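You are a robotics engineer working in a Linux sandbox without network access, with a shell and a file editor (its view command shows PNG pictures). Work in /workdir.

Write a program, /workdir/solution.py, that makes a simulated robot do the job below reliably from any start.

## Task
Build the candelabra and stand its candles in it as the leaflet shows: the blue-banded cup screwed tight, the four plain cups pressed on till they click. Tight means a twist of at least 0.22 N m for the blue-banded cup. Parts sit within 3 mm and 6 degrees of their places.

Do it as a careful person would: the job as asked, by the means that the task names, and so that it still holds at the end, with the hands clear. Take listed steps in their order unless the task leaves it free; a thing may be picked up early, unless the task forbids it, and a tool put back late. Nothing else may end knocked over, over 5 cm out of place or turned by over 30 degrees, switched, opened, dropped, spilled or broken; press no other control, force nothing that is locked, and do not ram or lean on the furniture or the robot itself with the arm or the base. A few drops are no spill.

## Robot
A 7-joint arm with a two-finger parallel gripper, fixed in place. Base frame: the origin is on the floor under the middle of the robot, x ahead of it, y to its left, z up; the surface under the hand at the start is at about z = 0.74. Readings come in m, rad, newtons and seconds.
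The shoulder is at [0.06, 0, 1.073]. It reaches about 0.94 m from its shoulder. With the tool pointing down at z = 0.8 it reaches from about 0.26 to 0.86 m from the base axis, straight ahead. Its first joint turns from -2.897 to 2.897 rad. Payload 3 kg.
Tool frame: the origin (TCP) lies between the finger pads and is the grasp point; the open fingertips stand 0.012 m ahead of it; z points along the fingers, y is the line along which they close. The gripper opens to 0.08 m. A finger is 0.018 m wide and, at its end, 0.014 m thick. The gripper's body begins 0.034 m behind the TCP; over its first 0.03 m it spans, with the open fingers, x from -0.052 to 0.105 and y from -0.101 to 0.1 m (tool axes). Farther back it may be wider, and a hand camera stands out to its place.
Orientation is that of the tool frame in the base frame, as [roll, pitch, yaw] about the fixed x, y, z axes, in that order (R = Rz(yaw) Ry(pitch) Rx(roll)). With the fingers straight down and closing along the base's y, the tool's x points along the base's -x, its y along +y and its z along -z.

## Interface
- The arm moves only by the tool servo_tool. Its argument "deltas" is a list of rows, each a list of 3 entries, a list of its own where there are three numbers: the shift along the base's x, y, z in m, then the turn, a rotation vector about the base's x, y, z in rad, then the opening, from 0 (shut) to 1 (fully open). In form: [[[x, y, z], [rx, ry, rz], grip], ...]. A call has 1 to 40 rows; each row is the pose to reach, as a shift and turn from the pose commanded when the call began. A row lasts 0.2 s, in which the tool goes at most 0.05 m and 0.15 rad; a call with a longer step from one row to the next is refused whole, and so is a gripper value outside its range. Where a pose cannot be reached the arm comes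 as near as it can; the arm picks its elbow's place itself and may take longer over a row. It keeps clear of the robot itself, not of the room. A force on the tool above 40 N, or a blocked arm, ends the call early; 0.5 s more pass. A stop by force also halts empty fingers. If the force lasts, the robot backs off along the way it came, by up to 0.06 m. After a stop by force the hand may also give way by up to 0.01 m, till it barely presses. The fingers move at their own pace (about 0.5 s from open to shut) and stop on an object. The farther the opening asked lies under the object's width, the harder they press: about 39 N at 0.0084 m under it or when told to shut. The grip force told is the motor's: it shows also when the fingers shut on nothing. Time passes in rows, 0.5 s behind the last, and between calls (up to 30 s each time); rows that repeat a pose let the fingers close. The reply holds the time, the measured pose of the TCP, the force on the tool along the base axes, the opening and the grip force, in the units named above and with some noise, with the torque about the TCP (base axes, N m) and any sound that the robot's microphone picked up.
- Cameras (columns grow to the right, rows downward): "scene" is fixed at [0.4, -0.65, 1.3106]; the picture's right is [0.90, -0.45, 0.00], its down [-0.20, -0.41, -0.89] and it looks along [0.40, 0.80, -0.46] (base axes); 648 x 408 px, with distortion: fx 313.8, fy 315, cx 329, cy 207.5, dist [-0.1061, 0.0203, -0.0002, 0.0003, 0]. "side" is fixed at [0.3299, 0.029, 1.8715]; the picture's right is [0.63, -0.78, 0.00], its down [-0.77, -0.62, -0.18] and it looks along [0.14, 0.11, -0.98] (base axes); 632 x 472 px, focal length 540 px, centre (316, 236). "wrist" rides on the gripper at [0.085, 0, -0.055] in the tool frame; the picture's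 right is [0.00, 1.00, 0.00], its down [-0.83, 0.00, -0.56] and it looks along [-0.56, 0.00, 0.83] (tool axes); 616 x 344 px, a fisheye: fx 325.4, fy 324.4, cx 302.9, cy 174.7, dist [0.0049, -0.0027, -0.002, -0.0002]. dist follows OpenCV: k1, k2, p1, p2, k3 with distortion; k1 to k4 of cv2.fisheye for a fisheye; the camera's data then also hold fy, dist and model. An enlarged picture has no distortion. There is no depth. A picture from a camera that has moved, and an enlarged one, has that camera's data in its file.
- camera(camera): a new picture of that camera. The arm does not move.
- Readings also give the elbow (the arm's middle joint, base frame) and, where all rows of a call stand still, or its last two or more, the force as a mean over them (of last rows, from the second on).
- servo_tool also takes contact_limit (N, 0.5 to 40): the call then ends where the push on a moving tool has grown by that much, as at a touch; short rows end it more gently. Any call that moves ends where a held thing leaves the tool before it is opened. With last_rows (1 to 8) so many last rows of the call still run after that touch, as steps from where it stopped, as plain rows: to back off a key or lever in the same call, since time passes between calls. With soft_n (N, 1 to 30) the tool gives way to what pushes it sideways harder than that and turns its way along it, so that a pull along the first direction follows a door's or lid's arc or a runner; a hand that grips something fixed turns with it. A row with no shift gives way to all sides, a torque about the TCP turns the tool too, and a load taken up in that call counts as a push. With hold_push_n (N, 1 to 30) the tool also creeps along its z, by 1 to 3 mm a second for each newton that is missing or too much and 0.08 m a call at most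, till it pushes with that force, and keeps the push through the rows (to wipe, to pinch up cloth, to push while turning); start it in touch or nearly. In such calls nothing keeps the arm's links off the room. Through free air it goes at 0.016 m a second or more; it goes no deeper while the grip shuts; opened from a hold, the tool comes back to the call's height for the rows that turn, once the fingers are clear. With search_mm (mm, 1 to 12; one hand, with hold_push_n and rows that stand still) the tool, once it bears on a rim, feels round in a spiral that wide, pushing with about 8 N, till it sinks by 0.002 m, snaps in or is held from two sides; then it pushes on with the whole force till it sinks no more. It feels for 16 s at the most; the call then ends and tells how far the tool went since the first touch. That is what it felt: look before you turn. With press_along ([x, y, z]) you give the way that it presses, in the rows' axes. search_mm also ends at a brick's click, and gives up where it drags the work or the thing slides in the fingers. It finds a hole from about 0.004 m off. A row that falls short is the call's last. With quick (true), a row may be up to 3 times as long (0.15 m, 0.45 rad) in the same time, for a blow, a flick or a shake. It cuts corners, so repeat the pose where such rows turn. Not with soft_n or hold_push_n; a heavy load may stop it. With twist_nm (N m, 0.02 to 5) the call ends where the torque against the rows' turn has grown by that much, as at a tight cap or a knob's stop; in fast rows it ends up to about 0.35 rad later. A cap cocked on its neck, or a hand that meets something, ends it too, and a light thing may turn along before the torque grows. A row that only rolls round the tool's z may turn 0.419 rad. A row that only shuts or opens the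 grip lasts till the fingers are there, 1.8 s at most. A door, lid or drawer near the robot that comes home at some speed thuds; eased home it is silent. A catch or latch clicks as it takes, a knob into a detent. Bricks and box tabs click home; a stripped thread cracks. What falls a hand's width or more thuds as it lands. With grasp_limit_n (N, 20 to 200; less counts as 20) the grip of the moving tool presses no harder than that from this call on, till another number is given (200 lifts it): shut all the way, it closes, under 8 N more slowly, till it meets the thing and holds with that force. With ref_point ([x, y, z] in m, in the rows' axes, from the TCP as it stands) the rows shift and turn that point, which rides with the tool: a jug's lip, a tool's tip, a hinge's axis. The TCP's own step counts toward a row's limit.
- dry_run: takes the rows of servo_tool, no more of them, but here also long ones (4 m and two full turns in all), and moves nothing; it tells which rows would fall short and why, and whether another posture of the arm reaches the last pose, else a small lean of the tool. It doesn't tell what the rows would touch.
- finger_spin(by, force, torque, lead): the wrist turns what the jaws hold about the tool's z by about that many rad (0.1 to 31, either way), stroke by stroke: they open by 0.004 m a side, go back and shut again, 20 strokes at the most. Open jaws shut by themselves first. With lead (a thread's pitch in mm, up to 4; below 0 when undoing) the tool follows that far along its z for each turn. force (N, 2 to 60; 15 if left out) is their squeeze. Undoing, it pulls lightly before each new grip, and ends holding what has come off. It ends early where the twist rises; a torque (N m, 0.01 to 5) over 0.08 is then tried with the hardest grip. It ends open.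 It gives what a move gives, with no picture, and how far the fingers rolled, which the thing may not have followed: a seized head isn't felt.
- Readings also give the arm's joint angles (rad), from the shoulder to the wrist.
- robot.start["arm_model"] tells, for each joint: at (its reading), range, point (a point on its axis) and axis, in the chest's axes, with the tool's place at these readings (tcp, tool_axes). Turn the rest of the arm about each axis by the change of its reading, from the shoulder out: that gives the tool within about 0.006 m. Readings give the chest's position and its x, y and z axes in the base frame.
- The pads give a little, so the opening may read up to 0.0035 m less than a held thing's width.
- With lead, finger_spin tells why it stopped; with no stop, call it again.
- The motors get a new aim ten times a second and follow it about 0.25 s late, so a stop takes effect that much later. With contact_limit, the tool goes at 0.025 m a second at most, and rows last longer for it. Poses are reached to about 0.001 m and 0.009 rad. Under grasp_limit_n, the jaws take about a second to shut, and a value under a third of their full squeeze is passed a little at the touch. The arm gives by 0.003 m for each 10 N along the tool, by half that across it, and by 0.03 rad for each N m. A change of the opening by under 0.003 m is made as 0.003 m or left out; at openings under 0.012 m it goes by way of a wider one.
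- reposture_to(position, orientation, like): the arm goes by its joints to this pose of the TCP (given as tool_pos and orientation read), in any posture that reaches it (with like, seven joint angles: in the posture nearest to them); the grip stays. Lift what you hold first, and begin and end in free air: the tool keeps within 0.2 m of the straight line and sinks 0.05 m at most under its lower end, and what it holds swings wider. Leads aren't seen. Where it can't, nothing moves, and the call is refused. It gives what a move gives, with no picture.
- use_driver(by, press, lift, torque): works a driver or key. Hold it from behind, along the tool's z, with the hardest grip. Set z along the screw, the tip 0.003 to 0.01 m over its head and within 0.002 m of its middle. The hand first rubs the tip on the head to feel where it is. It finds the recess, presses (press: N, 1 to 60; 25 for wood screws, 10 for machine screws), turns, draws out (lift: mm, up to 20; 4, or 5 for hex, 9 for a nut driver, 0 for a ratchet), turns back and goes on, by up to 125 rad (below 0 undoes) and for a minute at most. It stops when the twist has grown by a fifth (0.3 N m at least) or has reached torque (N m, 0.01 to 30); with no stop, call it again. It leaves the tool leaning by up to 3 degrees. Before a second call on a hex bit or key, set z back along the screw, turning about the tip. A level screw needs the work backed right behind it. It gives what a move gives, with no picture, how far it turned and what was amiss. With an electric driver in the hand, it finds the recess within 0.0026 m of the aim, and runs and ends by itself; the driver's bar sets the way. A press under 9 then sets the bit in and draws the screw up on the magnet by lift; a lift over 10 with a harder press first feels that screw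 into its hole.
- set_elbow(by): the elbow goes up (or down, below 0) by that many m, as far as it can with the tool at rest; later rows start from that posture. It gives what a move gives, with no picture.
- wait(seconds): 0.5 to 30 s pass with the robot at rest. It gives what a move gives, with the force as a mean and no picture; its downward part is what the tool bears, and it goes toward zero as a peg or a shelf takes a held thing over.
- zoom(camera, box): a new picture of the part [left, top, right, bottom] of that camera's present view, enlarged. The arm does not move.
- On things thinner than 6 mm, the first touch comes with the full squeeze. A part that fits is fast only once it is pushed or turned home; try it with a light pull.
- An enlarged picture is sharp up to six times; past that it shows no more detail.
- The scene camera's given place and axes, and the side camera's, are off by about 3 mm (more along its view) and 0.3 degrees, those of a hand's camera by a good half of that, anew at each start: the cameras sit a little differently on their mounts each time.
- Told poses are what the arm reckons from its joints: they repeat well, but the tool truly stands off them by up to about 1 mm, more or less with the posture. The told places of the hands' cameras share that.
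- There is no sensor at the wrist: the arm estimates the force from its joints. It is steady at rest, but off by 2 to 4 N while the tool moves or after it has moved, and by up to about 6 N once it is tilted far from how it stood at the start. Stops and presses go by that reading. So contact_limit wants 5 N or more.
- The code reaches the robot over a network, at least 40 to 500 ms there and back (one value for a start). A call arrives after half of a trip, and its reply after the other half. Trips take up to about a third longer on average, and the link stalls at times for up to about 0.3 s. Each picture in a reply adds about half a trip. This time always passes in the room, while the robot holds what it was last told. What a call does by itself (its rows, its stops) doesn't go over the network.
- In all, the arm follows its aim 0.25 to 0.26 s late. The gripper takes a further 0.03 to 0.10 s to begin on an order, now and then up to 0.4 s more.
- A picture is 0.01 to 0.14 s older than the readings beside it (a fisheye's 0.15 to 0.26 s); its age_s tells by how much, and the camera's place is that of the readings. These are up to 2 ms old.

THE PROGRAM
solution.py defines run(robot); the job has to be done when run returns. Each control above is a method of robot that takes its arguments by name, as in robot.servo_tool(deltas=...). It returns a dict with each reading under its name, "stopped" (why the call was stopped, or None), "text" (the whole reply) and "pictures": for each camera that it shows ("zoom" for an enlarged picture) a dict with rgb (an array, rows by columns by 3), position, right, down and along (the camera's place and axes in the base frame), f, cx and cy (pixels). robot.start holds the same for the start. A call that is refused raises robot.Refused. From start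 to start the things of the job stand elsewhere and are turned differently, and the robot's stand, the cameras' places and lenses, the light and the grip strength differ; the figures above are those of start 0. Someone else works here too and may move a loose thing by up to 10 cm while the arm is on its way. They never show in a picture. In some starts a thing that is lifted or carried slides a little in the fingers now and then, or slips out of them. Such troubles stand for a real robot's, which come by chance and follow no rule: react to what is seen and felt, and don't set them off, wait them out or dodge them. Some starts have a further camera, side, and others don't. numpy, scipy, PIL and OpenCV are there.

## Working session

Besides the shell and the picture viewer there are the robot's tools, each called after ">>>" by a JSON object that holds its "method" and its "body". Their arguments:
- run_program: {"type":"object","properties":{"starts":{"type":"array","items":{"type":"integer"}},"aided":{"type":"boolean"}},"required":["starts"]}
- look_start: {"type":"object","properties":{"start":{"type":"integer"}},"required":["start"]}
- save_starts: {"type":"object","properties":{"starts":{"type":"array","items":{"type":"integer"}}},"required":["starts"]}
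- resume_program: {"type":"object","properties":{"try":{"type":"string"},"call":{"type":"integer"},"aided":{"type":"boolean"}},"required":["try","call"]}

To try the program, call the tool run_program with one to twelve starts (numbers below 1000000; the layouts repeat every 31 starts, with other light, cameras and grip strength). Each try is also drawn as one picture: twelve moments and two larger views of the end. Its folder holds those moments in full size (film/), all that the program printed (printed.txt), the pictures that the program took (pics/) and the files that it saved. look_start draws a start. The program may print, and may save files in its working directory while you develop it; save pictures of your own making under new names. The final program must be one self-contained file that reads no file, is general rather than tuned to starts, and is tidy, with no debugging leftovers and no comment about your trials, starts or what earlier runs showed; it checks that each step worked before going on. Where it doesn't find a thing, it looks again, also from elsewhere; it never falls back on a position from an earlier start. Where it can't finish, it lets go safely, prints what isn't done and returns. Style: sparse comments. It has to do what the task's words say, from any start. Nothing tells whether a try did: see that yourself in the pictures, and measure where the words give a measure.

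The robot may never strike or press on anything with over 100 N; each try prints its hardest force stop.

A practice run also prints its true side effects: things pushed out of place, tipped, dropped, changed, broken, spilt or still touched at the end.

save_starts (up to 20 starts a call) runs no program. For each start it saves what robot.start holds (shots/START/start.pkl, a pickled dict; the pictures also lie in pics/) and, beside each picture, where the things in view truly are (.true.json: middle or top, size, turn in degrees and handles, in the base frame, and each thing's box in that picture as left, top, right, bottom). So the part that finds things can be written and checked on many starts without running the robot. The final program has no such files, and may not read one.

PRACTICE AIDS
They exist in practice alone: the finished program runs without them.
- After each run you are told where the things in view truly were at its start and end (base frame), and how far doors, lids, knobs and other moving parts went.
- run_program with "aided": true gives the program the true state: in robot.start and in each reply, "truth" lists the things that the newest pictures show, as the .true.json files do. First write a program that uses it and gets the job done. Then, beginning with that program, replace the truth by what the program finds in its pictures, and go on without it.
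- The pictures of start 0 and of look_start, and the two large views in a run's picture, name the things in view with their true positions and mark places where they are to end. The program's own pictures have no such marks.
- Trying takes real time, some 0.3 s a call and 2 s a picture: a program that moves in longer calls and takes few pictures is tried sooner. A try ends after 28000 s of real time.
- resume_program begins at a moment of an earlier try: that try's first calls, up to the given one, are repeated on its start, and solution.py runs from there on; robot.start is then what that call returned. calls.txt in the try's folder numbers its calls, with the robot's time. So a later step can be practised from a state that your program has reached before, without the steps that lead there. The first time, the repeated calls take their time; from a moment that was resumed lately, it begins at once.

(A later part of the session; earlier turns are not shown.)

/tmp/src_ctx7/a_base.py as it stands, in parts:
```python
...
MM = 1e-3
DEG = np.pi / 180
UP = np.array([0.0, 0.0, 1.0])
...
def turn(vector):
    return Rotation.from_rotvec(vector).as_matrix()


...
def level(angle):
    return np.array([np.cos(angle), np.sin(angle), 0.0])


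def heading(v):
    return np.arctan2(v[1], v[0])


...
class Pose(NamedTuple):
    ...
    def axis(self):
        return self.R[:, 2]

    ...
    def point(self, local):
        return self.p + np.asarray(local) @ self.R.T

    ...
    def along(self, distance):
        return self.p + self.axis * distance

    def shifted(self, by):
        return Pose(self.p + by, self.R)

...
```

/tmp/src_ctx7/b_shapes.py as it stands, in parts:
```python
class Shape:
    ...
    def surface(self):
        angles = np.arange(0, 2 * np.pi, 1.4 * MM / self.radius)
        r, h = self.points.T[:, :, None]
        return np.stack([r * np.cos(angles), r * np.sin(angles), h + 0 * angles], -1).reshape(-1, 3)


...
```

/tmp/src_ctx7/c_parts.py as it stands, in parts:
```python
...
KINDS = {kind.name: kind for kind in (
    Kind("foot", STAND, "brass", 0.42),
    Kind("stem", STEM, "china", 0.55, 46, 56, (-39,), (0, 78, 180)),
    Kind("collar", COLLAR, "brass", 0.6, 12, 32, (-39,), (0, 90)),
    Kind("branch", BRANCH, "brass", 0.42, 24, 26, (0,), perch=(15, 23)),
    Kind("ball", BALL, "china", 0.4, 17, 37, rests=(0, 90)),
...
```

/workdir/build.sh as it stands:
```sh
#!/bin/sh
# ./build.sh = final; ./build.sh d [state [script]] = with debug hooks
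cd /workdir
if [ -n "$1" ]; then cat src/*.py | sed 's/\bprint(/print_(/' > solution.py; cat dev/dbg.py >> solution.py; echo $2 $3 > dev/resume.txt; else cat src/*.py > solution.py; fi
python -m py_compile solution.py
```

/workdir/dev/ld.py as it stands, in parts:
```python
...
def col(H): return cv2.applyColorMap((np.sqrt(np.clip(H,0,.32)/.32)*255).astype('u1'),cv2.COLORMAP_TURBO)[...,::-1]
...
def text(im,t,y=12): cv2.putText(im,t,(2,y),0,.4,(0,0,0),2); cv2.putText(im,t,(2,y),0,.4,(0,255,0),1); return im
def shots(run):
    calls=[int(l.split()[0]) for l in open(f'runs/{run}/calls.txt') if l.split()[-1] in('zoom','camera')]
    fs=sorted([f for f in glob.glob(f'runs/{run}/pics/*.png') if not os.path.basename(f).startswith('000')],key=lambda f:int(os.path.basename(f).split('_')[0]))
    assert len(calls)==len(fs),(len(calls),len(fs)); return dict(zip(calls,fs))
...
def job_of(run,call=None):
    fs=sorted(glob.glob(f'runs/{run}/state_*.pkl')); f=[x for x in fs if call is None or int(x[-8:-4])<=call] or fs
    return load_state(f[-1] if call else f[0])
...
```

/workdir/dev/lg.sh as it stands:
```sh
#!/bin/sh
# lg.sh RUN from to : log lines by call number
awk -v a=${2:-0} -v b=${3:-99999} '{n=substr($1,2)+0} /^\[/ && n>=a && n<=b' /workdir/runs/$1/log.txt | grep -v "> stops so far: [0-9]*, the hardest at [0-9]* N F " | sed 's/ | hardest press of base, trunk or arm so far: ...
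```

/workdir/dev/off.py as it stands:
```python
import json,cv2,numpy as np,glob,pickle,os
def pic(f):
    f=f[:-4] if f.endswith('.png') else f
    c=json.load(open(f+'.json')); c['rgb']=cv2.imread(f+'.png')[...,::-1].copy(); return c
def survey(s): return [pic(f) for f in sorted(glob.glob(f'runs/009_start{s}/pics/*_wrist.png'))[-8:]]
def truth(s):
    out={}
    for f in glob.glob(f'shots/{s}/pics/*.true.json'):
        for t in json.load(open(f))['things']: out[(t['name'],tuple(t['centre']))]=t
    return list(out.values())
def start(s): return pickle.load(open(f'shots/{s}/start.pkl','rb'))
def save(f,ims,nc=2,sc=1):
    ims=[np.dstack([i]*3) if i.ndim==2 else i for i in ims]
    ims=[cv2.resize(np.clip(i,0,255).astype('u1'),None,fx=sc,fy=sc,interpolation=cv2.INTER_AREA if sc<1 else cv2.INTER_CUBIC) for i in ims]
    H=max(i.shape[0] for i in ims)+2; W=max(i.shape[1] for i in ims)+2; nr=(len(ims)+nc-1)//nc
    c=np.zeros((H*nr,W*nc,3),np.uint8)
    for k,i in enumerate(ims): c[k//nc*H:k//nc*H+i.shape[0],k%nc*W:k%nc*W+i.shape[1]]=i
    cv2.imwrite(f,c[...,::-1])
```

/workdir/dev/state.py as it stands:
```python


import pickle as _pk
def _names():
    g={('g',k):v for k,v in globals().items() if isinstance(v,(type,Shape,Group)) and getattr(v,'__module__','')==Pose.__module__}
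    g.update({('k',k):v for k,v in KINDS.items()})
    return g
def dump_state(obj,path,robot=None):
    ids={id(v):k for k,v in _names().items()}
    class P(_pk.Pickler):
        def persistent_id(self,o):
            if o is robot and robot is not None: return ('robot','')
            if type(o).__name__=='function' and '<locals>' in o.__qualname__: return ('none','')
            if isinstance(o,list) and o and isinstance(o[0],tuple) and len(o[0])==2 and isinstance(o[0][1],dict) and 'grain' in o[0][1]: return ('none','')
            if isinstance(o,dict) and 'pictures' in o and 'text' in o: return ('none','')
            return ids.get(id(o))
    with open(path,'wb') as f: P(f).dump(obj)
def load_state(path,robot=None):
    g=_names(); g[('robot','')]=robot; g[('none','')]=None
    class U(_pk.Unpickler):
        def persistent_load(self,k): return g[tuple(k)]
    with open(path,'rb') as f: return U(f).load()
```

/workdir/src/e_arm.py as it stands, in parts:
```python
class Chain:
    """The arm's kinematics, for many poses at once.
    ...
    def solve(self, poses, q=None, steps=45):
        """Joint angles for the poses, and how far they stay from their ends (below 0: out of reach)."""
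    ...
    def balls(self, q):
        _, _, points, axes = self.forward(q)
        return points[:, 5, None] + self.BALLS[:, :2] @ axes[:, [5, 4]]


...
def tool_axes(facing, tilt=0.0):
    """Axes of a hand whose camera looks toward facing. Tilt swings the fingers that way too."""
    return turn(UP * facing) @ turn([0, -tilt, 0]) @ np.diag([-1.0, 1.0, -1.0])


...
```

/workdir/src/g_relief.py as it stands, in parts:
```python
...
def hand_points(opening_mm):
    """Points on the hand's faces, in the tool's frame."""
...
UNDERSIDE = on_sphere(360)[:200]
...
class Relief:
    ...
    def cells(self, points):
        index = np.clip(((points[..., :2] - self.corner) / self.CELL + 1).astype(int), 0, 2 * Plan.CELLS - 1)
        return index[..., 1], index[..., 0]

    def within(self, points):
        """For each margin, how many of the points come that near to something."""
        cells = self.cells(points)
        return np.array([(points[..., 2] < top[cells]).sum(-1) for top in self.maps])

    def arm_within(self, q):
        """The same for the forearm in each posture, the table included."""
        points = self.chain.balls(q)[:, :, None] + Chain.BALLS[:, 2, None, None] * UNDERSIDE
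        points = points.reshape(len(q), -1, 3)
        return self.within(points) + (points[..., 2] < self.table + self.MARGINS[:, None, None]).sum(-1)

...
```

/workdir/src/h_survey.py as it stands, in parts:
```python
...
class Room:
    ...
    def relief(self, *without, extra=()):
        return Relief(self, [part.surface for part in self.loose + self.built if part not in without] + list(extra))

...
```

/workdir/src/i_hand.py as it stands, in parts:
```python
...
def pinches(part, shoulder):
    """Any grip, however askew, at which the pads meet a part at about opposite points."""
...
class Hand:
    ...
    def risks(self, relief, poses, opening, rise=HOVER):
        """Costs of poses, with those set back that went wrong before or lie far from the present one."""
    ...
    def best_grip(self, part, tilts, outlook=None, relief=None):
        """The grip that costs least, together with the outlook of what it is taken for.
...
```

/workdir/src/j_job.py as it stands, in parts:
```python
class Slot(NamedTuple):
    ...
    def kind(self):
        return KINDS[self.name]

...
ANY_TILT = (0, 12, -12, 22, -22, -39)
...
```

```bash
cd /workdir && cat dev/ld.py dev/fk.py; ls runs/033_start11 | head -30; dev/lg.sh 033_start11 0 260 | cut -c1-220 | head -60; sed -n 150,260p runs/037_start73/calls.txt | tr '\n' ';'
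```

```text
class Refused(Exception): pass
import sys,time; sys.path.insert(0,'dev')
from off import *
exec(''.join(open(f).read() for f in sorted(glob.glob('src/*.py'))))
np.set_printoptions(precision=2,suppress=True,linewidth=170)
def rig(s):
    class Rb: start=start(s); Refused=ValueError
    arm=Arm(Rb); return arm,Camera(arm)
def load(run,s):
    d=pickle.load(open(f'runs/{run}_start{s}/sv.pkl','rb')); arm,cam=rig(s); base=arm.robot.start['pictures']['wrist']; vs=[]
    cam.mount=Pose(*d['mount'])
    for rgb,c,t in d['views']:
        arm.pose=Pose(*t); told=arm.pose@cam.MOUNT; cam.errors=[]
        vs.append(cam.view(dict(base,rgb=rgb,position=told.p,right=told.R[:,0],down=told.R[:,1],along=told.R[:,2])))
    return arm,cam,vs
def col(H): return cv2.applyColorMap((np.sqrt(np.clip(H,0,.32)/.32)*255).astype('u1'),cv2.COLORMAP_TURBO)[...,::-1]
def replay(run,s):
    arm,cam=rig(s); fs=sorted(glob.glob(f'runs/{run}_start{s}/pics/*.png'))
    def view(f):
        p=pic(f); told=Pose(np.array(p['position']),np.array([p[k] for k in('right','down','along')]).T)
        arm.pose=told@cam.MOUNT.inverse(); cam.errors=[]; return cam.view(p)
    zs=[f for f in fs if 'zoom' in f]; ws=[f for f in fs if 'wrist' in f][1:]
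    it=iter(zs[:2]); cam.close=lambda *a:view(next(it)); cam.calibrate()
    return arm,cam,[view(f) for f in ws],[view(f) for f in zs[2:]]
def overlay(v,model,pose,sc=1,im=None,c=(255,0,0)):
    im=cv2.resize(np.clip(v.rgb,0,255).astype('u1'),None,fx=sc,fy=sc) if im is None else im
    X=v.outline(model,pose,1.5*MM)[0]
    for a,b in zip(*v.project(X)): cv2.circle(im,(int((a+.5)*sc),int((b+.5)*sc)),0,c,-1)
    return im
def text(im,t,y=12): cv2.putText(im,t,(2,y),0,.4,(0,0,0),2); cv2.putText(im,t,(2,y),0,.4,(0,255,0),1); return im
def shots(run):
    calls=[int(l.split()[0]) for l in open(f'runs/{run}/calls.txt') if l.split()[-1] in('zoom','camera')]
    fs=sorted([f for f in glob.glob(f'runs/{run}/pics/*.png') if not os.path.basename(f).startswith('000')],key=lambda f:int(os.path.basename(f).split('_')[0]))
    assert len(calls)==len(fs),(len(calls),len(fs)); return dict(zip(calls,fs))
exec(open('dev/state.py').read())
def job_of(run,call=None):
    fs=sorted(glob.glob(f'runs/{run}/state_*.pkl')); f=[x for x in fs if call is None or int(x[-8:-4])<=call] or fs
    return load_state(f[-1] if call else f[0])
def view_of(job,f,width=None):
    p=pic(f); cam=job.camera; told=Pose(np.array(p['position']),np.array([p[k] for k in('right','down','along')]).T)
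    e=np.median(cam.errors,axis=0); job.arm.pose=Pose(told.p+e[:3],turn(e[3:])@told.R)@cam.MOUNT.inverse()
    if width: job.arm.width=width
    return cam.view(p)
exec(open('dev/ld.py').read()); exec(open('dev/state.py').read())
class Fake:
    Refused=KeyError
    def __init__(s,st):
        s.start=st; s.ch=Chain(st); s.q=np.array(st['joint angles']); s.w=.08; s.t=0; s.calls=0
        s.pose=Pose(np.array(st['tool_pos']),Rotation.from_euler('xyz',st['orientation']).as_matrix()); s.shut=False
    def reply(s,text=''):
        s.calls+=1
        return {'tool_pos':s.pose.p,'orientation':Rotation.from_matrix(s.pose.R).as_euler('xyz'),'width':s.w,'joint angles':s.q,'stopped':None,'text':text}
    def servo_tool(s,deltas,**o):
        p0=s.pose; last=p0; text='click' if 'hold_push_n' in o else ''
        for d,r,g in deltas:
            p=Pose(p0.p+d,turn(r)@p0.R)
            assert np.linalg.norm(p.p-last.p)<.05 and np.linalg.norm(turn_between(last.R,p.R))<.15
            last=p; s.t+=.2
        for d,r,g in deltas[::-4][::-1]:
            p=Pose(p0.p+d,turn(r)@p0.R); q,sl=s.ch.solve([p],s.q,14); s.q=q[0]
            if np.linalg.norm(s.ch.forward(q)[0][0]-p.p)>.004: print('   !! unreachable',p.p,s.q)
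        s.pose=last; s.w=g*.08 or (s.w if s.shut else girth(s.kind,s.last["g"].hold)); s.shut=not g; return s.reply(text)
    def reposture_to(s,position,orientation,like):
        print('{repost}',end=' '); s.pose=Pose(np.array(position),Rotation.from_euler('xyz',orientation).as_matrix()); s.q=np.array(like)
    def wait(s,seconds): return s.reply()
    def finger_spin(s,**k): return s.reply('rose to the torque')
for spec in sys.argv[1:]:
    t0=time.time(); run,call,count=(spec.split(',')+['0','19'])[:3]; S=int(run.split('start')[1]); old=job_of(run,int(call))
    rb=Fake(start(S)); job=Job(rb); room=old.room; room.arm,room.camera=job.arm,job.camera
    job.room=job.hand.room=room; hand=job.hand; job.foot,job.placed,job.fast=old.foot,old.placed,old.fast
    n=len([1 for sl,p in old.placed.items() if p]); job.done=LEAFLET[:n]; job.placed={sl:p for sl,p in zip(LEAFLET,old.placed.values())}
    for p in room.loose+room.built: p.kind=KINDS[p.kind.name]
    if S==11 and not n: room.loose.append(Part(KINDS['stem'],Pose(np.array([.915,.267,.74])))); room.fixed[room.footprint(room.loose[-1],.012)]=0
    room.find_again=lambda p:room.add(p); job.follow_arms=lambda:None
    job.arm.rise_to(1.15)
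    hand.sight=lambda part,*a:part.pose; hand.review=lambda:None; job.camera.close=lambda *a:None
    locate=lambda v,m,poses,*a:Match(poses[0],1)
    def desc(p): return '(%d,%d,%d) f%d t%d'%(*(p.p*1e3-[0,0,740]),heading(-p.R[:,0])/DEG,np.arcsin(-p.R[2,0])/DEG)
    g0=hand.grasp; r0=hand.release; b0=hand.best_grip; p0=job.placing; last={}
    def bg(*a): last['g']=b0(*a); return last['g']
    def grasp(part,*a):
        rb.span=None; rb.kind=part.kind; rb.last=last; g0(part,*a); print('%-7s lean%3d'%(part.kind.name[:7],part.pose.lean/DEG),desc(job.arm.pose),'c%.0f'%last['g'].cost,end=' -> ')
    def release(*a): print(desc(job.arm.pose),'[%.0fs]'%(time.time()-t0)); return r0(*a)
    hand.grasp=grasp; hand.release=release; hand.best_grip=bg
    c0=Relief.crowding; t1=hand.travel; cs=[]
    def crowding(self,*a): cs.append(c0(self,*a)); return cs[-1]
    def travel(goal,*a):
        cs.clear(); t1(goal,*a)
        if min(cs,default=1): print('{crowd %d}'%min(cs,default=-1),end=' ')
    Relief.crowding=crowding; hand.travel=travel
    print('== start',S)
    try:
        if not n: job.make_room(0)
        for slot in LEAFLET[n:n+int(count)]: job.fit(slot,0); job.done.append(slot)
    except Trouble as e: print('TROUBLE',e)
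    Relief.crowding=c0
    print('sim %.0f calls %d'%(rb.t,rb.calls))
calls.txt
film
film.png
fits
log.txt
pics
printed.txt
solution.py
state_0200.pkl
state_0214.pkl
state_0254.pkl
state_0386.pkl
state_0404.pkl
state_0428.pkl
state_0446.pkl
state_0484.pkl
state_0505.pkl
state_0524.pkl
state_0543.pkl
state_0562.pkl
state_0612.pkl
state_0666.pkl
state_0715.pkl
state_0958.pkl
state_0976.pkl
state_0995.pkl
state_1014.pkl
state_1032.pkl
state_1051.pkl
state_1055.pkl
[195 t308] SURVEY table 0.7397 {'foot': 1, 'stem': 1, 'pan': 5, 'branch': 1, 'blue-banded cup': 1, 'plain cup': 4, 'ball': 1, 'collar': 1, 'blue candle': 4, 'cream candle': 1} cpu 97
[200 t321] == done get_ready table 740.1 real 248 cpu 98
[200 t321] SET_ASIDE plain cup (310.8 348.1 14.1) lean 87.6@-75
[203 t330] sight plain cup 0.95 (311.9 347.9 13.4) lean 87.2@-75 [ 1.1 -0.1 -0.7]
[206 t338] shut w29.4
[206 t338] GRASP plain cup (317.9 325.2 17.2) f105 t-12 w29.4 40N q [ 1.1  0.4 -0.2  2.5 -0.3  0.4 -0.6]
[210 t346] review 0.98 d [-0.1 -0.3 -0.2] turn [-0.1  0.3  0.4] w29.4
[212 t350] RELEASE (430.0 647.2 17.6) f120 t-11 part (418.4 667.7 14.0) lean 87.7@-60 w29.4 q [ 1.1  1.1 -0.   1.1 -0.2  1.  -0.9]
[214 t353] == done make_room table 740.1 real 262 cpu 103
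[214 t353] SET_ASIDE stem (915.0 268.9 0.3) lean 0.6@-121
[214 t353] PINCH
[217 t371] sight stem 0.84 (914.7 266.0 0.1) lean 0.2@-4 [-0.3 -2.9 -0.2]
[220 t381] shut w53.5
[220 t381] GRASP stem (912.7 259.1 59.2) f161 t-26 w53.5 40N q [ 0.2  1.5  0.2  0.6  0.1  0.4 -2.8]
[222 t388] TWISTED True [-0.9  0.5  0.9  2.1  0.4  0.3 -3.5] [-0.8  0.9  0.8  2.   0.3 -0.  -3.6] [-0.8  0.9  0.8  2.  -0.2 -0.  -3.2] 0.00 [0 0 0 0 0] [0 0 0 0 0]
[228 t400] RELEASE (719.2 0.6 59.8) f168 t-26 part (720.1 8.0 0.9) lean 0.4@-21 w52.9 q [-0.8  0.9  0.8  2.  -0.2 -0.  -3.3]
[234 t411] find_again True (719.6 10.0 0.4) lean 0.8@-72
[237 t419] sight stem 0.94 (721.0 9.7 0.3) lean 0.4@-80 [ 1.4 -0.4 -0.1]
[240 t426] shut w51.8
[240 t426] GRASP stem (721.5 11.5 48.7) f75 t-39 w51.8 40N q [ 0.2  0.9 -0.   1.4 -0.6  1.2 -0.8]
[244 t435] review 0.94 d [ 0.1 -0.3  0.7] turn [0.2 0.  0.2] w51.8
[245 t435] seat 1.00 (527.5 374.6 28.1) lean 0.0@0 [ 0.8 -0.7  0. ]
[246 t439] lower from (528.0 374.5 194.4) lean 0.3@128
[249 t451] lowered True 24.8 (527.8 374.6 52.9) lean 0.2@113 F [-0.2  1.3  1.1]
[249 t451] RELEASE (528.5 377.0 101.6) f69 t-39 part (527.8 374.6 52.9) lean 0.2@113 w49.4 q [ 0.7  0.9  0.1  1.4 -0.4  1.6 -0.3]
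[254 t460] sight stem 0.74 (527.4 375.7 28.3) lean 0.7@-94 [-0.1  1.1  0.2]
[254 t460] == done fit stem in the middle  real 314 cpu 122
[257 t467] sight collar 1.00 (334.3 234.1 -0.0) lean 0.5@-124 [ 1.4 -0.9 -0.3]
[260 t474] shut w28.9
[260 t474] GRASP collar (336.4 235.7 17.1) f30 t-39 w28.9 40N q [0.5 0.5 0.1 2.3 0.  1.  0.1]
150 270.2 s zoom;151 274.0 s reposture_to;152 275.1 s wait;153 275.3 s zoom;154 277.7 s reposture_to;155 278.8 s wait;156 279.0 s zoom;157 283.4 s reposture_to;158 284.5 s wait;159 284.6 s zoom;160 289.4 s reposture_to;161 290.6 s wait;162 290.7 s zoom;163 292.9 s reposture_to;164 294.0 s wait;165 294.1 s zoom;166 298.9 s reposture_to;167 300.1 s wait;168 300.2 s zoom;169 306.7 s reposture_to;170 307.9 s wait;171 308.0 s zoom;172 311.7 s reposture_to;173 312.8 s wait;174 312.9 s zoom;175 315.9 s reposture_to;176 317.1 s wait;177 317.2 s zoom;178 324.2 s servo_tool;179 326.5 s servo_tool;180 326.6 s zoom;181 330.4 s servo_tool;182 330.5 s zoom;183 338.6 s servo_tool;184 341.0 s servo_tool;185 341.1 s zoom;186 343.3 s servo_tool;187 346.9 s servo_tool;188 348.4 s servo_tool;189 350.6 s servo_tool;190 355.1 s servo_tool;191 356.8 s servo_tool;192 357.9 s wait;193 359.3 s servo_tool;194 361.2 s servo_tool;195 364.0 s servo_tool;196 368.0 s reposture_to;197 369.2 s wait;198 369.3 s zoom;199 377.3 s reposture_to;200 378.4 s wait;201 378.6 s zoom;202 380.1 s servo_tool;203 382.6 s reposture_to;204 383.8 s wait;205 383.9 s camera;206 386.1 s reposture_to;207 387.2 s wait;208 387.4 s camera;209 388.8 s reposture_to;210 389.9 s wait;211 390.0 s camera;212 391.5 s reposture_to;213 392.6 s wait;214 392.7 s camera;215 394.3 s reposture_to;216 395.4 s wait;217 395.6 s camera;218 397.8 s reposture_to;219 398.9 s wait;220 399.0 s camera;221 400.4 s reposture_to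;222 401.6 s wait;223 401.7 s camera;224 403.1 s reposture_to;225 404.2 s wait;226 404.4 s camera;227 407.7 s reposture_to;228 408.8 s wait;229 408.9 s camera;230 411.4 s reposture_to;231 412.6 s wait;232 412.7 s camera;233 414.1 s reposture_to;234 415.2 s wait;235 415.4 s camera;236 418.0 s reposture_to;237 419.1 s wait;238 419.2 s camera;239 426.0 s reposture_to;240 427.1 s wait;241 427.3 s camera;242 428.6 s reposture_to;243 429.7 s wait;244 429.8 s camera;245 432.1 s reposture_to;246 433.2 s wait;247 433.3 s camera;248 434.8 s reposture_to;249 436.0 s wait;250 436.1 s camera;251 437.5 s reposture_to;252 438.6 s wait;253 438.8 s camera;254 441.0 s reposture_to;255 442.1 s wait;256 442.2 s camera;257 444.4 s reposture_to;258 445.5 s wait;259 445.7 s camera;260 447.2 s reposture_to;
```

```bash
cd /workdir && cat > dev/t1.py <<'EOF'
exec(open('dev/ld.py').read())
sh=shots('037_start73')
print([ (c,os.path.basename(f)) for c,f in sh.items() if 'zoom' in f and c>170][:40])
fs=[f for c,f in sh.items() if 'zoom' in f and c>178][:24]
cs=[c for c,f in sh.items() if 'zoom' in f and c>178][:24]
ims=[text(cv2.resize(cv2.imread(f),(210,210)),str(c)) for c,f in zip(cs,fs)]
while len(ims)%6: ims.append(ims[0]*0)
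cv2.imwrite('pics/t.png',np.vstack([np.hstack(ims[i:i+6]) for i in range(0,len(ims),6)]))
EOF
python dev/t1.py; sed -n 261,420p runs/037_start73/calls.txt | grep -v "reposture\|wait\|camera" | tr '\n' ';'
```

```text
[(171, '203_zoom.png'), (174, '207_zoom.png'), (177, '210_zoom.png'), (180, '213_zoom.png'), (182, '216_zoom.png'), (185, '219_zoom.png'), (198, '234_zoom.png'), (201, '237_zoom.png'), (268, '308_zoom.png'), (271, '311_zoom.png'), (274, '314_zoom.png'), (277, '317_zoom.png'), (280, '321_zoom.png'), (283, '324_zoom.png'), (286, '328_zoom.png'), (297, '339_zoom.png'), (300, '343_zoom.png'), (311, '354_zoom.png'), (315, '359_zoom.png'), (382, '428_zoom.png'), (385, '432_zoom.png'), (388, '435_zoom.png'), (391, '438_zoom.png'), (394, '441_zoom.png'), (397, '444_zoom.png'), (400, '447_zoom.png'), (403, '450_zoom.png'), (406, '453_zoom.png'), (410, '458_zoom.png'), (477, '527_zoom.png'), (480, '530_zoom.png'), (483, '533_zoom.png'), (487, '537_zoom.png'), (554, '606_zoom.png'), (557, '609_zoom.png'), (561, '613_zoom.png'), (628, '682_zoom.png'), (631, '685_zoom.png'), (634, '688_zoom.png'), (638, '693_zoom.png')]
268 465.1 s zoom;271 471.3 s zoom;274 479.7 s zoom;277 485.2 s zoom;280 490.4 s zoom;283 495.7 s zoom;284 513.2 s servo_tool;285 515.5 s servo_tool;286 515.6 s zoom;287 521.6 s servo_tool;288 525.2 s servo_tool;289 526.6 s servo_tool;290 528.0 s servo_tool;292 530.8 s servo_tool;293 532.6 s servo_tool;294 535.5 s servo_tool;297 538.9 s zoom;298 553.1 s servo_tool;299 555.5 s servo_tool;300 555.6 s zoom;301 561.2 s servo_tool;302 564.6 s servo_tool;303 566.1 s servo_tool;304 567.4 s servo_tool;306 570.2 s servo_tool;307 572.0 s servo_tool;308 574.7 s servo_tool;311 578.2 s zoom;315 592.0 s zoom;316 593.6 s servo_tool;382 679.1 s zoom;385 687.0 s zoom;388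 693.0 s zoom;391 698.5 s zoom;394 704.2 s zoom;397 709.3 s zoom;400 714.3 s zoom;403 717.7 s zoom;406 722.2 s zoom;410 736.1 s zoom;411 737.4 s servo_tool;
```

View /workdir/pics/t.png

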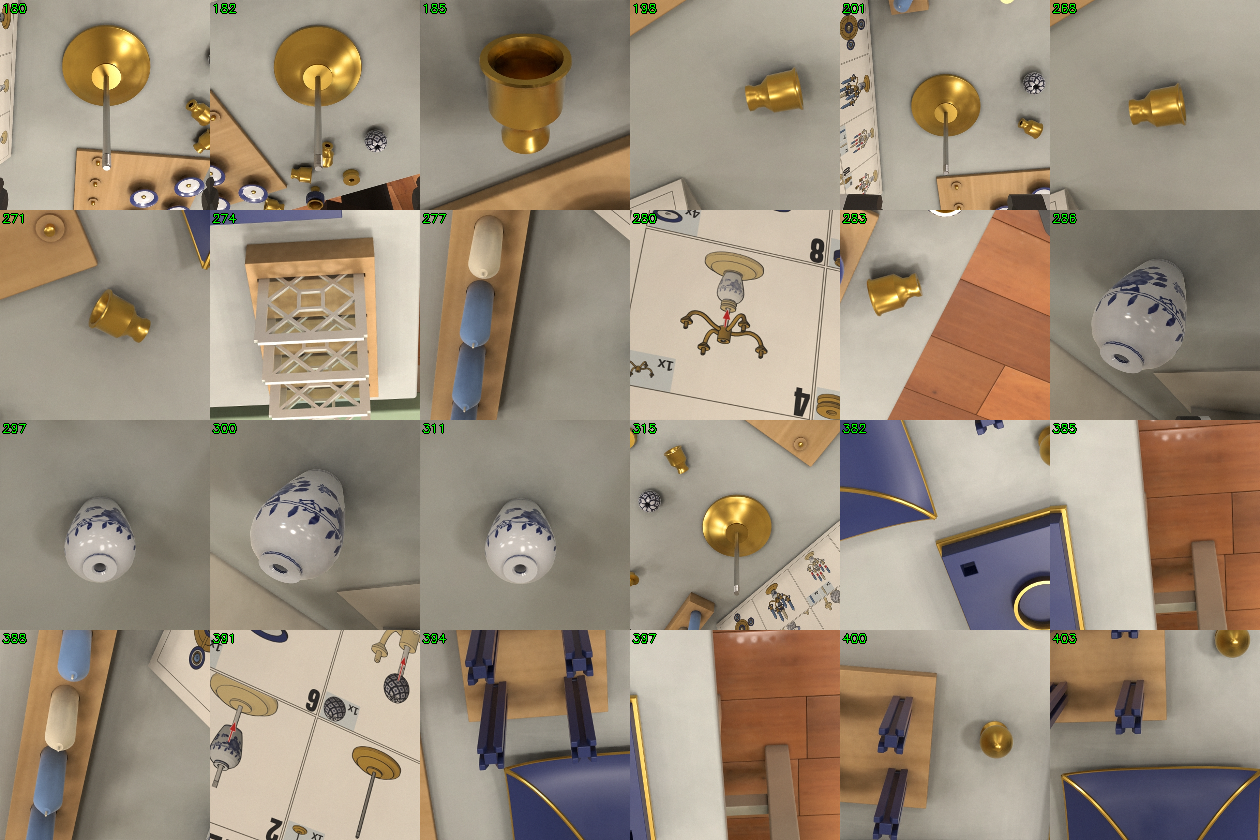

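```bash
cd /workdir && cat > dev/t2.py <<'EOF'
exec(open('dev/ld.py').read())
job=job_of('033_start11',214); room=job.room; ch=job.arm.chain
print(np.array(start(11)['arm_model']['range']).T, ch.low, ch.high)
stem=[p for p in room.loose if p.kind.name=='stem'][0]; stem.kind=KINDS['stem']
im=col(room.relief().top.clip(0)[::1,::1])
c=room.relief().cells(stem.centre); print(c)
im=cv2.resize(np.ascontiguousarray(im[c[0]-150:c[0]+150,c[1]-250:c[1]+100][::-1]),None,fx=2,fy=2,interpolation=0); save(im,'pics/t.png') if 0 else cv2.imwrite('pics/t.png',im[...,::-1])
for xy in ((.915,.266),(.931,.262)):
    stem.pose=Pose(np.array([*xy,room.table])); rel=room.relief(stem)
    out=heading(stem.centre-ch.shoulder)
    print(xy,'outward',out/DEG)
    for tilt in (-80,-70,-60,-50,-39,30,39,50,60,70,80):
        fs=np.arange(-60,61,8)
        poses=[]
        for f in fs:
            R=tool_axes(out+f*DEG+(np.pi if tilt<0 else 0),tilt*DEG); poses.append(Pose(stem.pose.along(.046)-R[:,2]*.003,R))
        q,sl=ch.solve(poses); r=rel.risks(poses,.066,.055)
        print(tilt,' '.join('%5.2f/%3d'%(a,b) if a>0 else '    -    ' for a,b in zip(sl,r)))
EOF
python dev/t2.py
```

```text
[[-2.86 -1.73 -2.86  0.1  -2.86 -0.58 -3.65]
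 [ 2.86  1.73  2.86  3.04  2.86  3.12  2.08]] [-2.   -1.73 -2.86  0.56 -2.86 -0.58 -3.65] [2.   1.73 2.86 2.9  2.86 3.12 2.08]
(array(655), array(948))
(0.915, 0.266) outward 17.279597721603064
-80     -         -         -         -      0.00/500     -         -         -         -         -         -         -         -         -         -         -    
-70     -         -         -         -      0.00/500  0.02/500     -         -         -         -         -         -         -         -         -         -    
-60     -         -         -         -      0.02/500  0.06/488  0.08/513  0.04/501  0.03/456  0.05/424     -         -         -         -         -         -    
-50     -         -         -         -      0.00/500  0.07/457  0.10/453  0.11/434  0.11/415  0.09/398     -         -         -         -         -         -    
-39     -         -         -         -         -         -         -      0.02/500  0.02/500     -         -         -         -         -         -         -    
30     -         -         -         -         -         -         -         -         -         -         -         -         -         -         -         -    
39     -         -         -         -         -         -         -      0.02/500  0.02/500     -         -         -         -         -         -         -    
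50     -         -         -         -      0.00/500  0.07/407  0.10/414  0.11/414  0.11/410  0.10/385  0.07/362  0.00/500     -         -         -         -    
60     -         -         -         -      0.02/500  0.06/439  0.08/476  0.04/485  0.04/446  0.08/387  0.06/372  0.02/500     -         -         -         -    
70     -         -         -         -      0.02/500  0.01/500     -         -         -         -      0.02/500  0.00/500     -         -         -         -    
80     -         -         -         -         -         -         -         -         -         -         -      0.00/500     -         -         -         -    
(0.931, 0.262) outward 16.739665594323238
-80     -         -         -         -         -         -         -         -         -         -         -         -         -         -         -         -    
-70     -         -         -         -         -         -         -         -         -         -         -         -         -         -         -         -    
-60     -         -         -         -         -         -         -         -         -         -         -         -         -         -         -         -    
-50     -         -         -         -         -         -         -         -         -         -         -         -         -         -         -         -    
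-39     -         -         -         -         -         -         -         -         -         -         -         -         -         -         -         -    
30     -         -         -         -         -         -         -         -         -         -         -         -         -         -         -         -    
39     -         -         -         -         -         -         -         -         -         -         -         -         -         -         -         -    
50     -         -         -         -         -         -         -         -         -         -         -         -         -         -         -         -    
60     -         -         -         -         -         -         -         -         -         -         -         -         -         -         -         -    
70     -         -         -         -         -         -         -         -         -         -         -         -         -         -         -         -    
80     -         -         -         -         -         -         -         -         -         -         -         -         -         -         -         -    
```

```bash
cd /workdir && cat > dev/t2.py <<'EOF'
exec(open('dev/ld.py').read())
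job=job_of('033_start11',214); room=job.room; ch=job.arm.chain
stem=[p for p in room.loose if p.kind.name=='stem'][0]; stem.kind=KINDS['stem']
stem.pose=Pose(np.array([.915,.266,room.table])); rel=room.relief(stem)
out=heading(stem.centre-ch.shoulder)
for h in (46,50,54):
  for tilt in (-38,-42,-46,-50):
    for f in (-16,-8,0,8,16):
        R=tool_axes(out+f*DEG+np.pi,tilt*DEG); pose=Pose(stem.pose.along(h*MM)-R[:,2]*.003,R)
        q,sl=ch.solve([pose])
        if sl[0]>0.03: print(h,tilt,f,'sl %.2f'%sl[0],'hand',rel.within(pose.point(hand_points(66))),'arm',rel.arm_within(q)[:,0],'risk %.0f'%rel.risks([pose],.066,.055)[0])
g=pinches(stem,ch.shoulder); r=rel.risks([x.pose for x in g],[x.opening for x in g],.055)
for i in np.argsort(r+[x.cost for x in g])[:6]:
    p=g[i].pose; print('pinch h%.0f risk %.0f cost %.0f'%((p.p[2]-room.table)*1e3,r[i],g[i].cost),p.axis,p.R[:,1],'hand',rel.within(p.point(hand_points(66))),'arm',rel.arm_within(ch.solve([p])[0])[:,0])
best=g[np.argmin(r+[x.cost for x in g])].pose
R=tool_axes(out+np.pi,-46*DEG); sq=Pose(stem.pose.along(50*MM)-R[:,2]*.003,R)
ims=[]
for pose in (best,sq):
    im=np.ascontiguousarray(col(rel.top.clip(0)))
    pts=np.vstack([pose.point(hand_points(66)),(ch.balls(ch.solve([pose])[0])[:,:,None]+Chain.BALLS[:,2,None,None]*UNDERSIDE).reshape(-1,3)])
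    c=rel.cells(pts); bad=pts[:,2]<rel.maps[2][c]
    im[c[0][::7],c[1][::7]]=255; im[c[0][bad],c[1][bad]]=(255,0,255)
    c=rel.cells(stem.centre)
    ims.append(cv2.resize(np.ascontiguousarray(im[c[0]-130:c[0]+130,c[1]-220:c[1]+80][::-1]),None,fx=2,fy=2,interpolation=0))
cv2.imwrite('pics/t.png',np.hstack(ims)[...,::-1])
EOF
python dev/t2.py
```

```text
46 -42 -8 sl 0.06 hand [244 348 454 591 913] arm [ 14  29  48  91 198] risk 417
46 -42 0 sl 0.07 hand [188 282 375 492 789] arm [ 14  30  42  78 172] risk 402
46 -42 8 sl 0.06 hand [149 219 269 363 666] arm [ 13  23  38  69 147] risk 389
46 -46 -16 sl 0.07 hand [ 334  478  551  694 1183] arm [ 16  42  67 122 253] risk 439
46 -46 -8 sl 0.09 hand [275 396 489 616 986] arm [ 18  41  65 122 266] risk 429
46 -46 0 sl 0.10 hand [206 293 376 500 811] arm [ 16  35  59 106 238] risk 410
46 -46 8 sl 0.09 hand [170 222 282 364 666] arm [ 18  33  51  95 196] risk 400
46 -46 16 sl 0.07 hand [ 77 157 204 285 500] arm [ 12  25  41  70 167] risk 370
46 -50 -16 sl 0.08 hand [ 383  515  602  770 1254] arm [ 29  60  87 153 304] risk 458
46 -50 -8 sl 0.10 hand [ 302  414  506  638 1053] arm [ 28  54  91 160 321] risk 443
46 -50 0 sl 0.11 hand [226 314 395 513 863] arm [ 23  45  77 142 300] risk 423
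46 -50 8 sl 0.10 hand [181 238 294 366 705] arm [ 24  40  65 116 268] risk 409
46 -50 16 sl 0.08 hand [ 83 161 207 289 534] arm [ 22  40  59 104 208] risk 383
50 -42 -16 sl 0.05 hand [ 255  402  486  619 1084] arm [  9  21  36  75 175] risk 414
50 -42 -8 sl 0.08 hand [232 337 438 574 889] arm [ 13  25  46  80 180] risk 411
50 -42 0 sl 0.09 hand [181 273 362 473 764] arm [ 11  25  39  71 152] risk 396
50 -42 8 sl 0.08 hand [140 215 262 349 647] arm [  8  18  34  59 125] risk 380
50 -42 16 sl 0.05 hand [ 73 145 201 278 489] arm [ 4  8 16 30 87] risk 352
50 -46 -16 sl 0.08 hand [ 315  458  540  675 1161] arm [ 12  36  59 110 228] risk 431
50 -46 -8 sl 0.11 hand [264 387 476 603 957] arm [ 16  36  59 112 247] risk 424
50 -46 0 sl 0.11 hand [194 284 368 490 796] arm [ 16  31  54  94 216] risk 406
50 -46 8 sl 0.11 hand [163 218 275 349 644] arm [ 16  32  49  83 179] risk 394
50 -46 16 sl 0.09 hand [ 72 149 198 278 481] arm [ 10  23  38  63 147] risk 364
50 -50 -16 sl 0.10 hand [ 372  506  587  742 1234] arm [ 19  48  73 137 271] risk 447
50 -50 -8 sl 0.12 hand [ 289  403  492  626 1018] arm [ 26  51  87 145 300] risk 438
50 -50 0 sl 0.12 hand [213 298 379 500 829] arm [ 21  40  68 130 280] risk 417
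50 -50 8 sl 0.12 hand [174 233 286 357 670] arm [ 22  38  64 110 242] risk 405
50 -50 16 sl 0.10 hand [ 77 158 201 281 510] arm [ 21  33  57  99 197] risk 380
54 -38 -8 sl 0.03 hand [172 290 383 518 832] arm [ 3  5 11 29 81] risk 380
54 -38 0 sl 0.05 hand [156 237 330 439 728] arm [ 0  3  4 21 66] risk 361
54 -38 8 sl 0.03 hand [126 197 247 346 616] arm [ 0  0  2  8 36] risk 348
54 -42 -16 sl 0.06 hand [ 233  382  466  603 1046] arm [  9  18  32  60 155] risk 408
54 -42 -8 sl 0.09 hand [215 323 418 551 873] arm [ 10  21  38  70 157] risk 403
54 -42 0 sl 0.10 hand [172 258 346 456 746] arm [ 10  18  34  61 136] risk 391
54 -42 8 sl 0.09 hand [135 212 259 339 627] arm [  3  12  22  51 107] risk 370
54 -42 16 sl 0.06 hand [ 66 140 196 270 482] arm [ 1  4  9 23 63] risk 341
54 -46 -16 sl 0.10 hand [ 295  439  518  661 1133] arm [ 10  30  50  99 212] risk 424
54 -46 -8 sl 0.12 hand [250 366 453 582 924] arm [ 15  33  52  99 225] risk 418
54 -46 0 sl 0.13 hand [187 266 357 478 774] arm [ 16  30  50  84 197] risk 402
54 -46 8 sl 0.12 hand [156 214 272 342 626] arm [ 15  27  46  77 164] risk 391
54 -46 16 sl 0.10 hand [ 67 142 193 274 467] arm [  7  20  27  52 134] risk 357
54 -50 -16 sl 0.11 hand [ 358  491  577  721 1211] arm [ 18  41  65 121 242] risk 442
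54 -50 -8 sl 0.13 hand [279 395 481 613 984] arm [ 21  46  78 137 279] risk 432
54 -50 0 sl 0.14 hand [204 280 365 486 798] arm [ 21  39  62 116 262] risk 413
54 -50 8 sl 0.13 hand [167 228 280 350 648] arm [ 20  36  59 101 222] risk 400
54 -50 16 sl 0.11 hand [ 75 152 194 271 494] arm [ 18  28  53  87 180] risk 374
pinch h59 risk 14 cost 20 [ 0.51  0.34 -0.79] [-0.08 -0.9  -0.44] hand [  0   0   0   4 195] arm [ 0  0  0  0 14]
pinch h61 risk 10 cost 25 [ 0.46  0.41 -0.79] [-0.89  0.16 -0.44] hand [  0   0   0   0 149] arm [0 0 0 0 0]
pinch h61 risk 10 cost 25 [ 0.46  0.41 -0.79] [ 0.89 -0.16  0.44] hand [  0   0   0   0 273] arm [0 0 0 0 0]
pinch h62 risk 10 cost 25 [ 0.53  0.17 -0.83] [-0.35 -0.85 -0.4 ] hand [  0   0   0  24 208] arm [0 0 0 0 0]
pinch h59 risk 15 cost 20 [ 0.51  0.34 -0.79] [0.08 0.9  0.44] hand [  0   0   4  32 371] arm [ 0  0  0  0 14]
pinch h58 risk 16 cost 20 [ 0.5   0.44 -0.74] [-0.86  0.18 -0.47] hand [  0   0   0   0 176] arm [ 0  0  0  4 18]
```

View /workdir/pics/t.png

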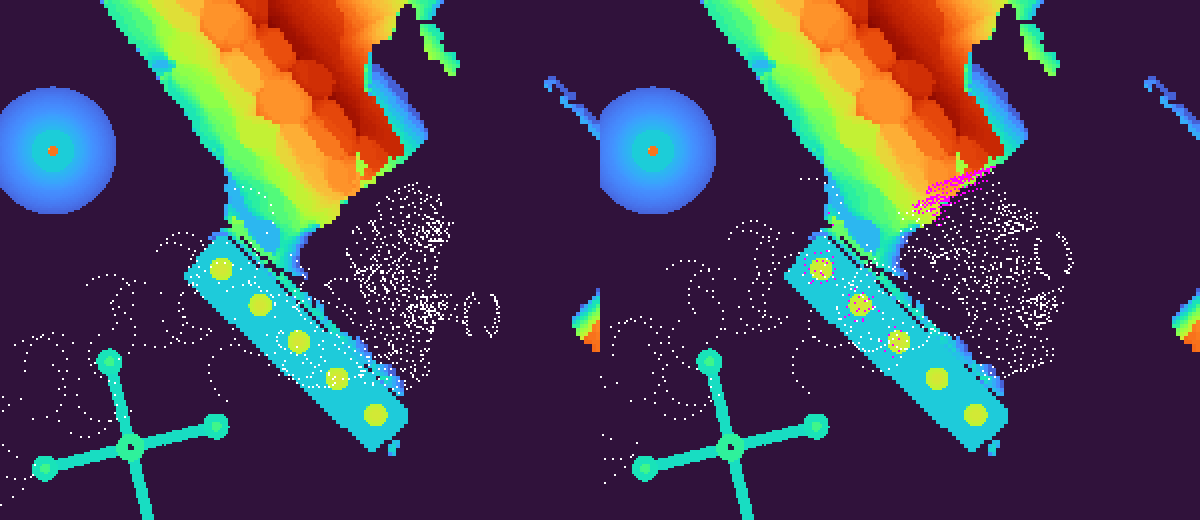

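```bash
cd /workdir && cat > dev/t2.py <<'EOF'
exec(open('dev/ld.py').read())
job=job_of('033_start11',214); room=job.room; ch=job.arm.chain
stem=[p for p in room.loose if p.kind.name=='stem'][0]; stem.kind=KINDS['stem']
stem.pose=Pose(np.array([.915,.266,room.table])); rel=room.relief(stem)
out=heading(stem.centre-ch.shoulder)
poses=[];tags=[]
for h in (44,47,50,53,56):
  for tilt in (-32,-35,-38,-41,-45,-50):
    for f in (-16,-8,0,8,16,24,32):
      for spin in (0,10,20,30,40,-10,-20,-30,-40,180,170,160,150,140,-170,-160,-150,-140):
        R=tool_axes(out+f*DEG+np.pi,tilt*DEG)@turn(UP*spin*DEG); poses.append(Pose(stem.pose.along(h*MM)-R[:,2]*.003,R)); tags.append((h,tilt,f,spin))
r=rel.risks(poses,.066,.055); tags=np.array(tags)
for h in (44,47,50,53,56):
    idx=np.nonzero(tags[:,0]==h)[0]
    for i in idx[np.argsort(r[idx])[:5]]:
        q,sl=ch.solve([poses[i]])
        print(tags[i],'risk %.0f'%r[i],'yz %.2f'%poses[i].R[2,1],'sl %.2f'%sl[0],'hand',rel.within(poses[i].point(hand_points(66))),'arm',rel.arm_within(q)[:,0],q[0])
EOF
python dev/t2.py
```

```text
[ 44 -50  24  40] risk 298 yz -0.49 sl 0.06 hand [  0   0   3  35 358] arm [ 7 17 25 41 98] [ 0.1   1.53  0.52  0.66  0.21  0.28 -3.41]
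[ 44 -45  16  40] risk 298 yz -0.45 sl 0.05 hand [  0   0   0  41 387] arm [  7  15  21  46 102] [ 0.23  1.49  0.2   0.65  0.32  0.28 -3.13]
[  44  -45   16 -150] risk 302 yz 0.35 sl 0.05 hand [  0   0  28 161 689] arm [  7  15  20  45 102] [ 0.23  1.49  0.2   0.65  0.32  0.28 -0.16]
[ 44 -41   8  40] risk 303 yz -0.42 sl 0.04 hand [  0   0   2  38 394] arm [  8  17  29  57 129] [ 0.27  1.49  0.09  0.62  0.13  0.32 -2.75]
[ 44 -50  24  30] risk 304 yz -0.38 sl 0.06 hand [  0   0  10  83 378] arm [ 10  17  27  52 107] [ 0.06  1.56  0.63  0.66  0.    0.27 -3.49]
[ 47 -50  24  40] risk 294 yz -0.49 sl 0.07 hand [  0   0   1  24 340] arm [ 6 14 22 36 86] [ 0.1   1.52  0.52  0.68  0.21  0.27 -3.41]
[ 47 -45  16  40] risk 294 yz -0.45 sl 0.07 hand [  0   0   0  34 363] arm [ 6 11 17 38 90] [ 0.23  1.47  0.19  0.67  0.34  0.28 -3.14]
[ 47 -41   8  40] risk 296 yz -0.42 sl 0.05 hand [  0   0   2  34 371] arm [  5  12  22  47 109] [ 0.27  1.47  0.08  0.65  0.14  0.32 -2.75]
[  47  -45   16 -150] risk 298 yz 0.35 sl 0.06 hand [  0   0  20 134 632] arm [ 6 11 17 37 90] [ 0.23  1.47  0.19  0.67  0.33  0.28 -0.17]
[ 47 -50  24  30] risk 301 yz -0.38 sl 0.08 hand [  0   0   9  71 364] arm [ 9 16 29 44 98] [ 0.05  1.55  0.63  0.69 -0.01  0.26 -3.49]
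[ 50 -45  24  30] risk 289 yz -0.35 sl 0.04 hand [  0   0   9  65 298] arm [ 3  7 12 23 45] [ 0.13  1.51  0.44  0.62  0.12  0.38 -3.43]
[ 50 -45  16  40] risk 290 yz -0.45 sl 0.08 hand [  0   0   0  28 342] arm [ 4 10 14 32 76] [ 0.23  1.46  0.19  0.69  0.35  0.28 -3.14]
[ 50 -50  24  40] risk 290 yz -0.49 sl 0.08 hand [  0   0   0  18 315] arm [ 5 12 19 28 76] [ 0.09  1.5   0.52  0.7   0.2   0.26 -3.4 ]
[ 50 -41   8  40] risk 291 yz -0.42 sl 0.07 hand [  0   0   2  34 349] arm [ 3  8 17 36 93] [ 0.27  1.46  0.08  0.67  0.15  0.31 -2.76]
[  50  -45   16 -150] risk 293 yz 0.35 sl 0.08 hand [  0   0  14 107 576] arm [ 4 10 14 32 76] [ 0.23  1.46  0.19  0.69  0.35  0.28 -0.18]
[ 53 -38   0  40] risk 77 yz -0.40 sl 0.04 hand [  0   0   0  19 326] arm [ 0  3  6 24 70] [ 0.3   1.46 -0.    0.63  0.    0.39 -2.44]
[ 53 -38   0  30] risk 86 yz -0.31 sl 0.04 hand [  0   9  41 115 454] arm [ 0  3  6 24 70] [ 0.3   1.46 -0.    0.63  0.    0.38 -2.62]
[ 53 -41  16  40] risk 279 yz -0.42 sl 0.04 hand [  0   0   0  17 285] arm [ 1  4  6 16 35] [ 0.24  1.47  0.15  0.63  0.26  0.38 -3.03]
[ 53 -45  24  40] risk 280 yz -0.45 sl 0.04 hand [  0   0   0   8 234] arm [ 1  3 10 16 39] [ 0.17  1.48  0.32  0.63  0.31  0.38 -3.33]
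[ 53 -45  24 -40] risk 281 yz 0.45 sl 0.03 hand [  0   0   1  40 295] arm [ 1  3  9 17 38] [0.21 1.48 0.23 0.62 0.44 0.4  1.52]
[ 56 -38   8  40] risk 70 yz -0.40 sl 0.04 hand [  0   0   0  23 286] arm [ 0  0  1  7 24] [ 0.27  1.46  0.07  0.63  0.12  0.4  -2.72]
[ 56 -41  16  40] risk 72 yz -0.42 sl 0.06 hand [  0   0   0  17 268] arm [ 0  1  4 12 32] [ 0.24  1.45  0.14  0.65  0.28  0.37 -3.04]
[  56  -38    8 -150] risk 73 yz 0.31 sl 0.04 hand [  0   0  13  61 449] arm [ 0  0  1  7 23] [0.27 1.46 0.07 0.63 0.12 0.4  0.25]
[ 56 -38   0  40] risk 73 yz -0.40 sl 0.05 hand [  0   0   0  17 313] arm [ 0  1  2 11 54] [ 0.3   1.45 -0.    0.65  0.    0.38 -2.45]
[  56  -41   16 -140] risk 73 yz 0.42 sl 0.06 hand [  0   0   4  24 442] arm [ 0  1  4 12 32] [0.24 1.45 0.14 0.65 0.27 0.37 0.11]
```

```bash
cd /workdir && cat > dev/t2.py <<'EOF'
exec(open('dev/ld.py').read())
job=job_of('033_start11',214); room=job.room; ch=job.arm.chain; hand=job.hand
stem=[p for p in room.loose if p.kind.name=='stem'][0]; stem.kind=KINDS['stem']
p0=np.array([.915,.266,room.table]); stem.pose=Pose(p0); rel=room.relief(stem)
out=heading(stem.centre-ch.shoulder)
g=hand.best_grip(stem,())
for a in (-30,0,30,60):
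  for d in (.02,.04,.06,.08):
    sh=-level(out+a*DEG)*d; stem.pose=Pose(p0+sh)
    r=rel.risks([g.pose.shifted(sh+UP*.004)],g.opening,.055)[0]
    sq=hand.best_grip(stem,ANY_TILT+(-30,)); pi=hand.best_grip(stem,())
    f=lambda g:'-' if g.pose is None else 'c%.0f h%.0f tilt %.0f roll %.0f'%(g.cost,(g.pose.p[2]-room.table)*1e3,np.arccos(-g.pose.axis[2])/DEG,np.arcsin(g.pose.R[2,1])/DEG)
    print(a,d,'drag risk %.0f'%r,rel.within(stem.surface[::5]+UP*.004),'| square',f(sq),'| pinch',f(pi))
EOF
python dev/t2.py
```

```text
-30 0.02 drag risk 280 [0 0 0 0 0] | square - | pinch c25 h51 tilt 34 roll -23
-30 0.04 drag risk 311 [0 0 0 0 0] | square - | pinch c28 h51 tilt 34 roll -23
-30 0.06 drag risk 339 [  0   0   0   0 103] | square c25 h49 tilt 30 roll 0 | pinch c22 h41 tilt 30 roll 0
-30 0.08 drag risk 367 [  0   0   8 174 999] | square - | pinch -
0 0.02 drag risk 283 [0 0 0 0 0] | square - | pinch c24 h51 tilt 34 roll -23
0 0.04 drag risk 293 [0 0 0 0 0] | square - | pinch c25 h61 tilt 34 roll 16
0 0.06 drag risk 307 [0 0 0 0 0] | square c27 h49 tilt 30 roll 0 | pinch c25 h62 tilt 30 roll 0
0 0.08 drag risk 314 [  0   0   0   0 202] | square c21 h49 tilt 12 roll 0 | pinch c23 h62 tilt 15 roll 0
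30 0.02 drag risk 270 [0 0 0 0 0] | square - | pinch c25 h51 tilt 34 roll 23
30 0.04 drag risk 304 [0 0 0 0 0] | square - | pinch c22 h42 tilt 34 roll 16
30 0.06 drag risk 325 [0 0 0 0 0] | square c21 h49 tilt 22 roll 0 | pinch c25 h62 tilt 30 roll 0
30 0.08 drag risk 328 [  0   0   0  11 711] | square c14 h49 tilt 12 roll 0 | pinch c16 h41 tilt 15 roll 0
60 0.02 drag risk 279 [0 0 0 0 0] | square - | pinch c28 h59 tilt 38 roll 26
60 0.04 drag risk 298 [0 0 0 0 0] | square c20 h49 tilt 30 roll 0 | pinch c18 h41 tilt 30 roll 0
60 0.06 drag risk 303 [0 0 0 0 0] | square c16 h49 tilt 30 roll 0 | pinch c14 h41 tilt 30 roll 0
60 0.08 drag risk 306 [  0   0   0   0 245] | square c17 h49 tilt 22 roll 0 | pinch c24 h62 tilt 30 roll 0
```

```bash
cd /workdir
./build.sh d && cat dev/resume.txt
```

```text
(no output)
```

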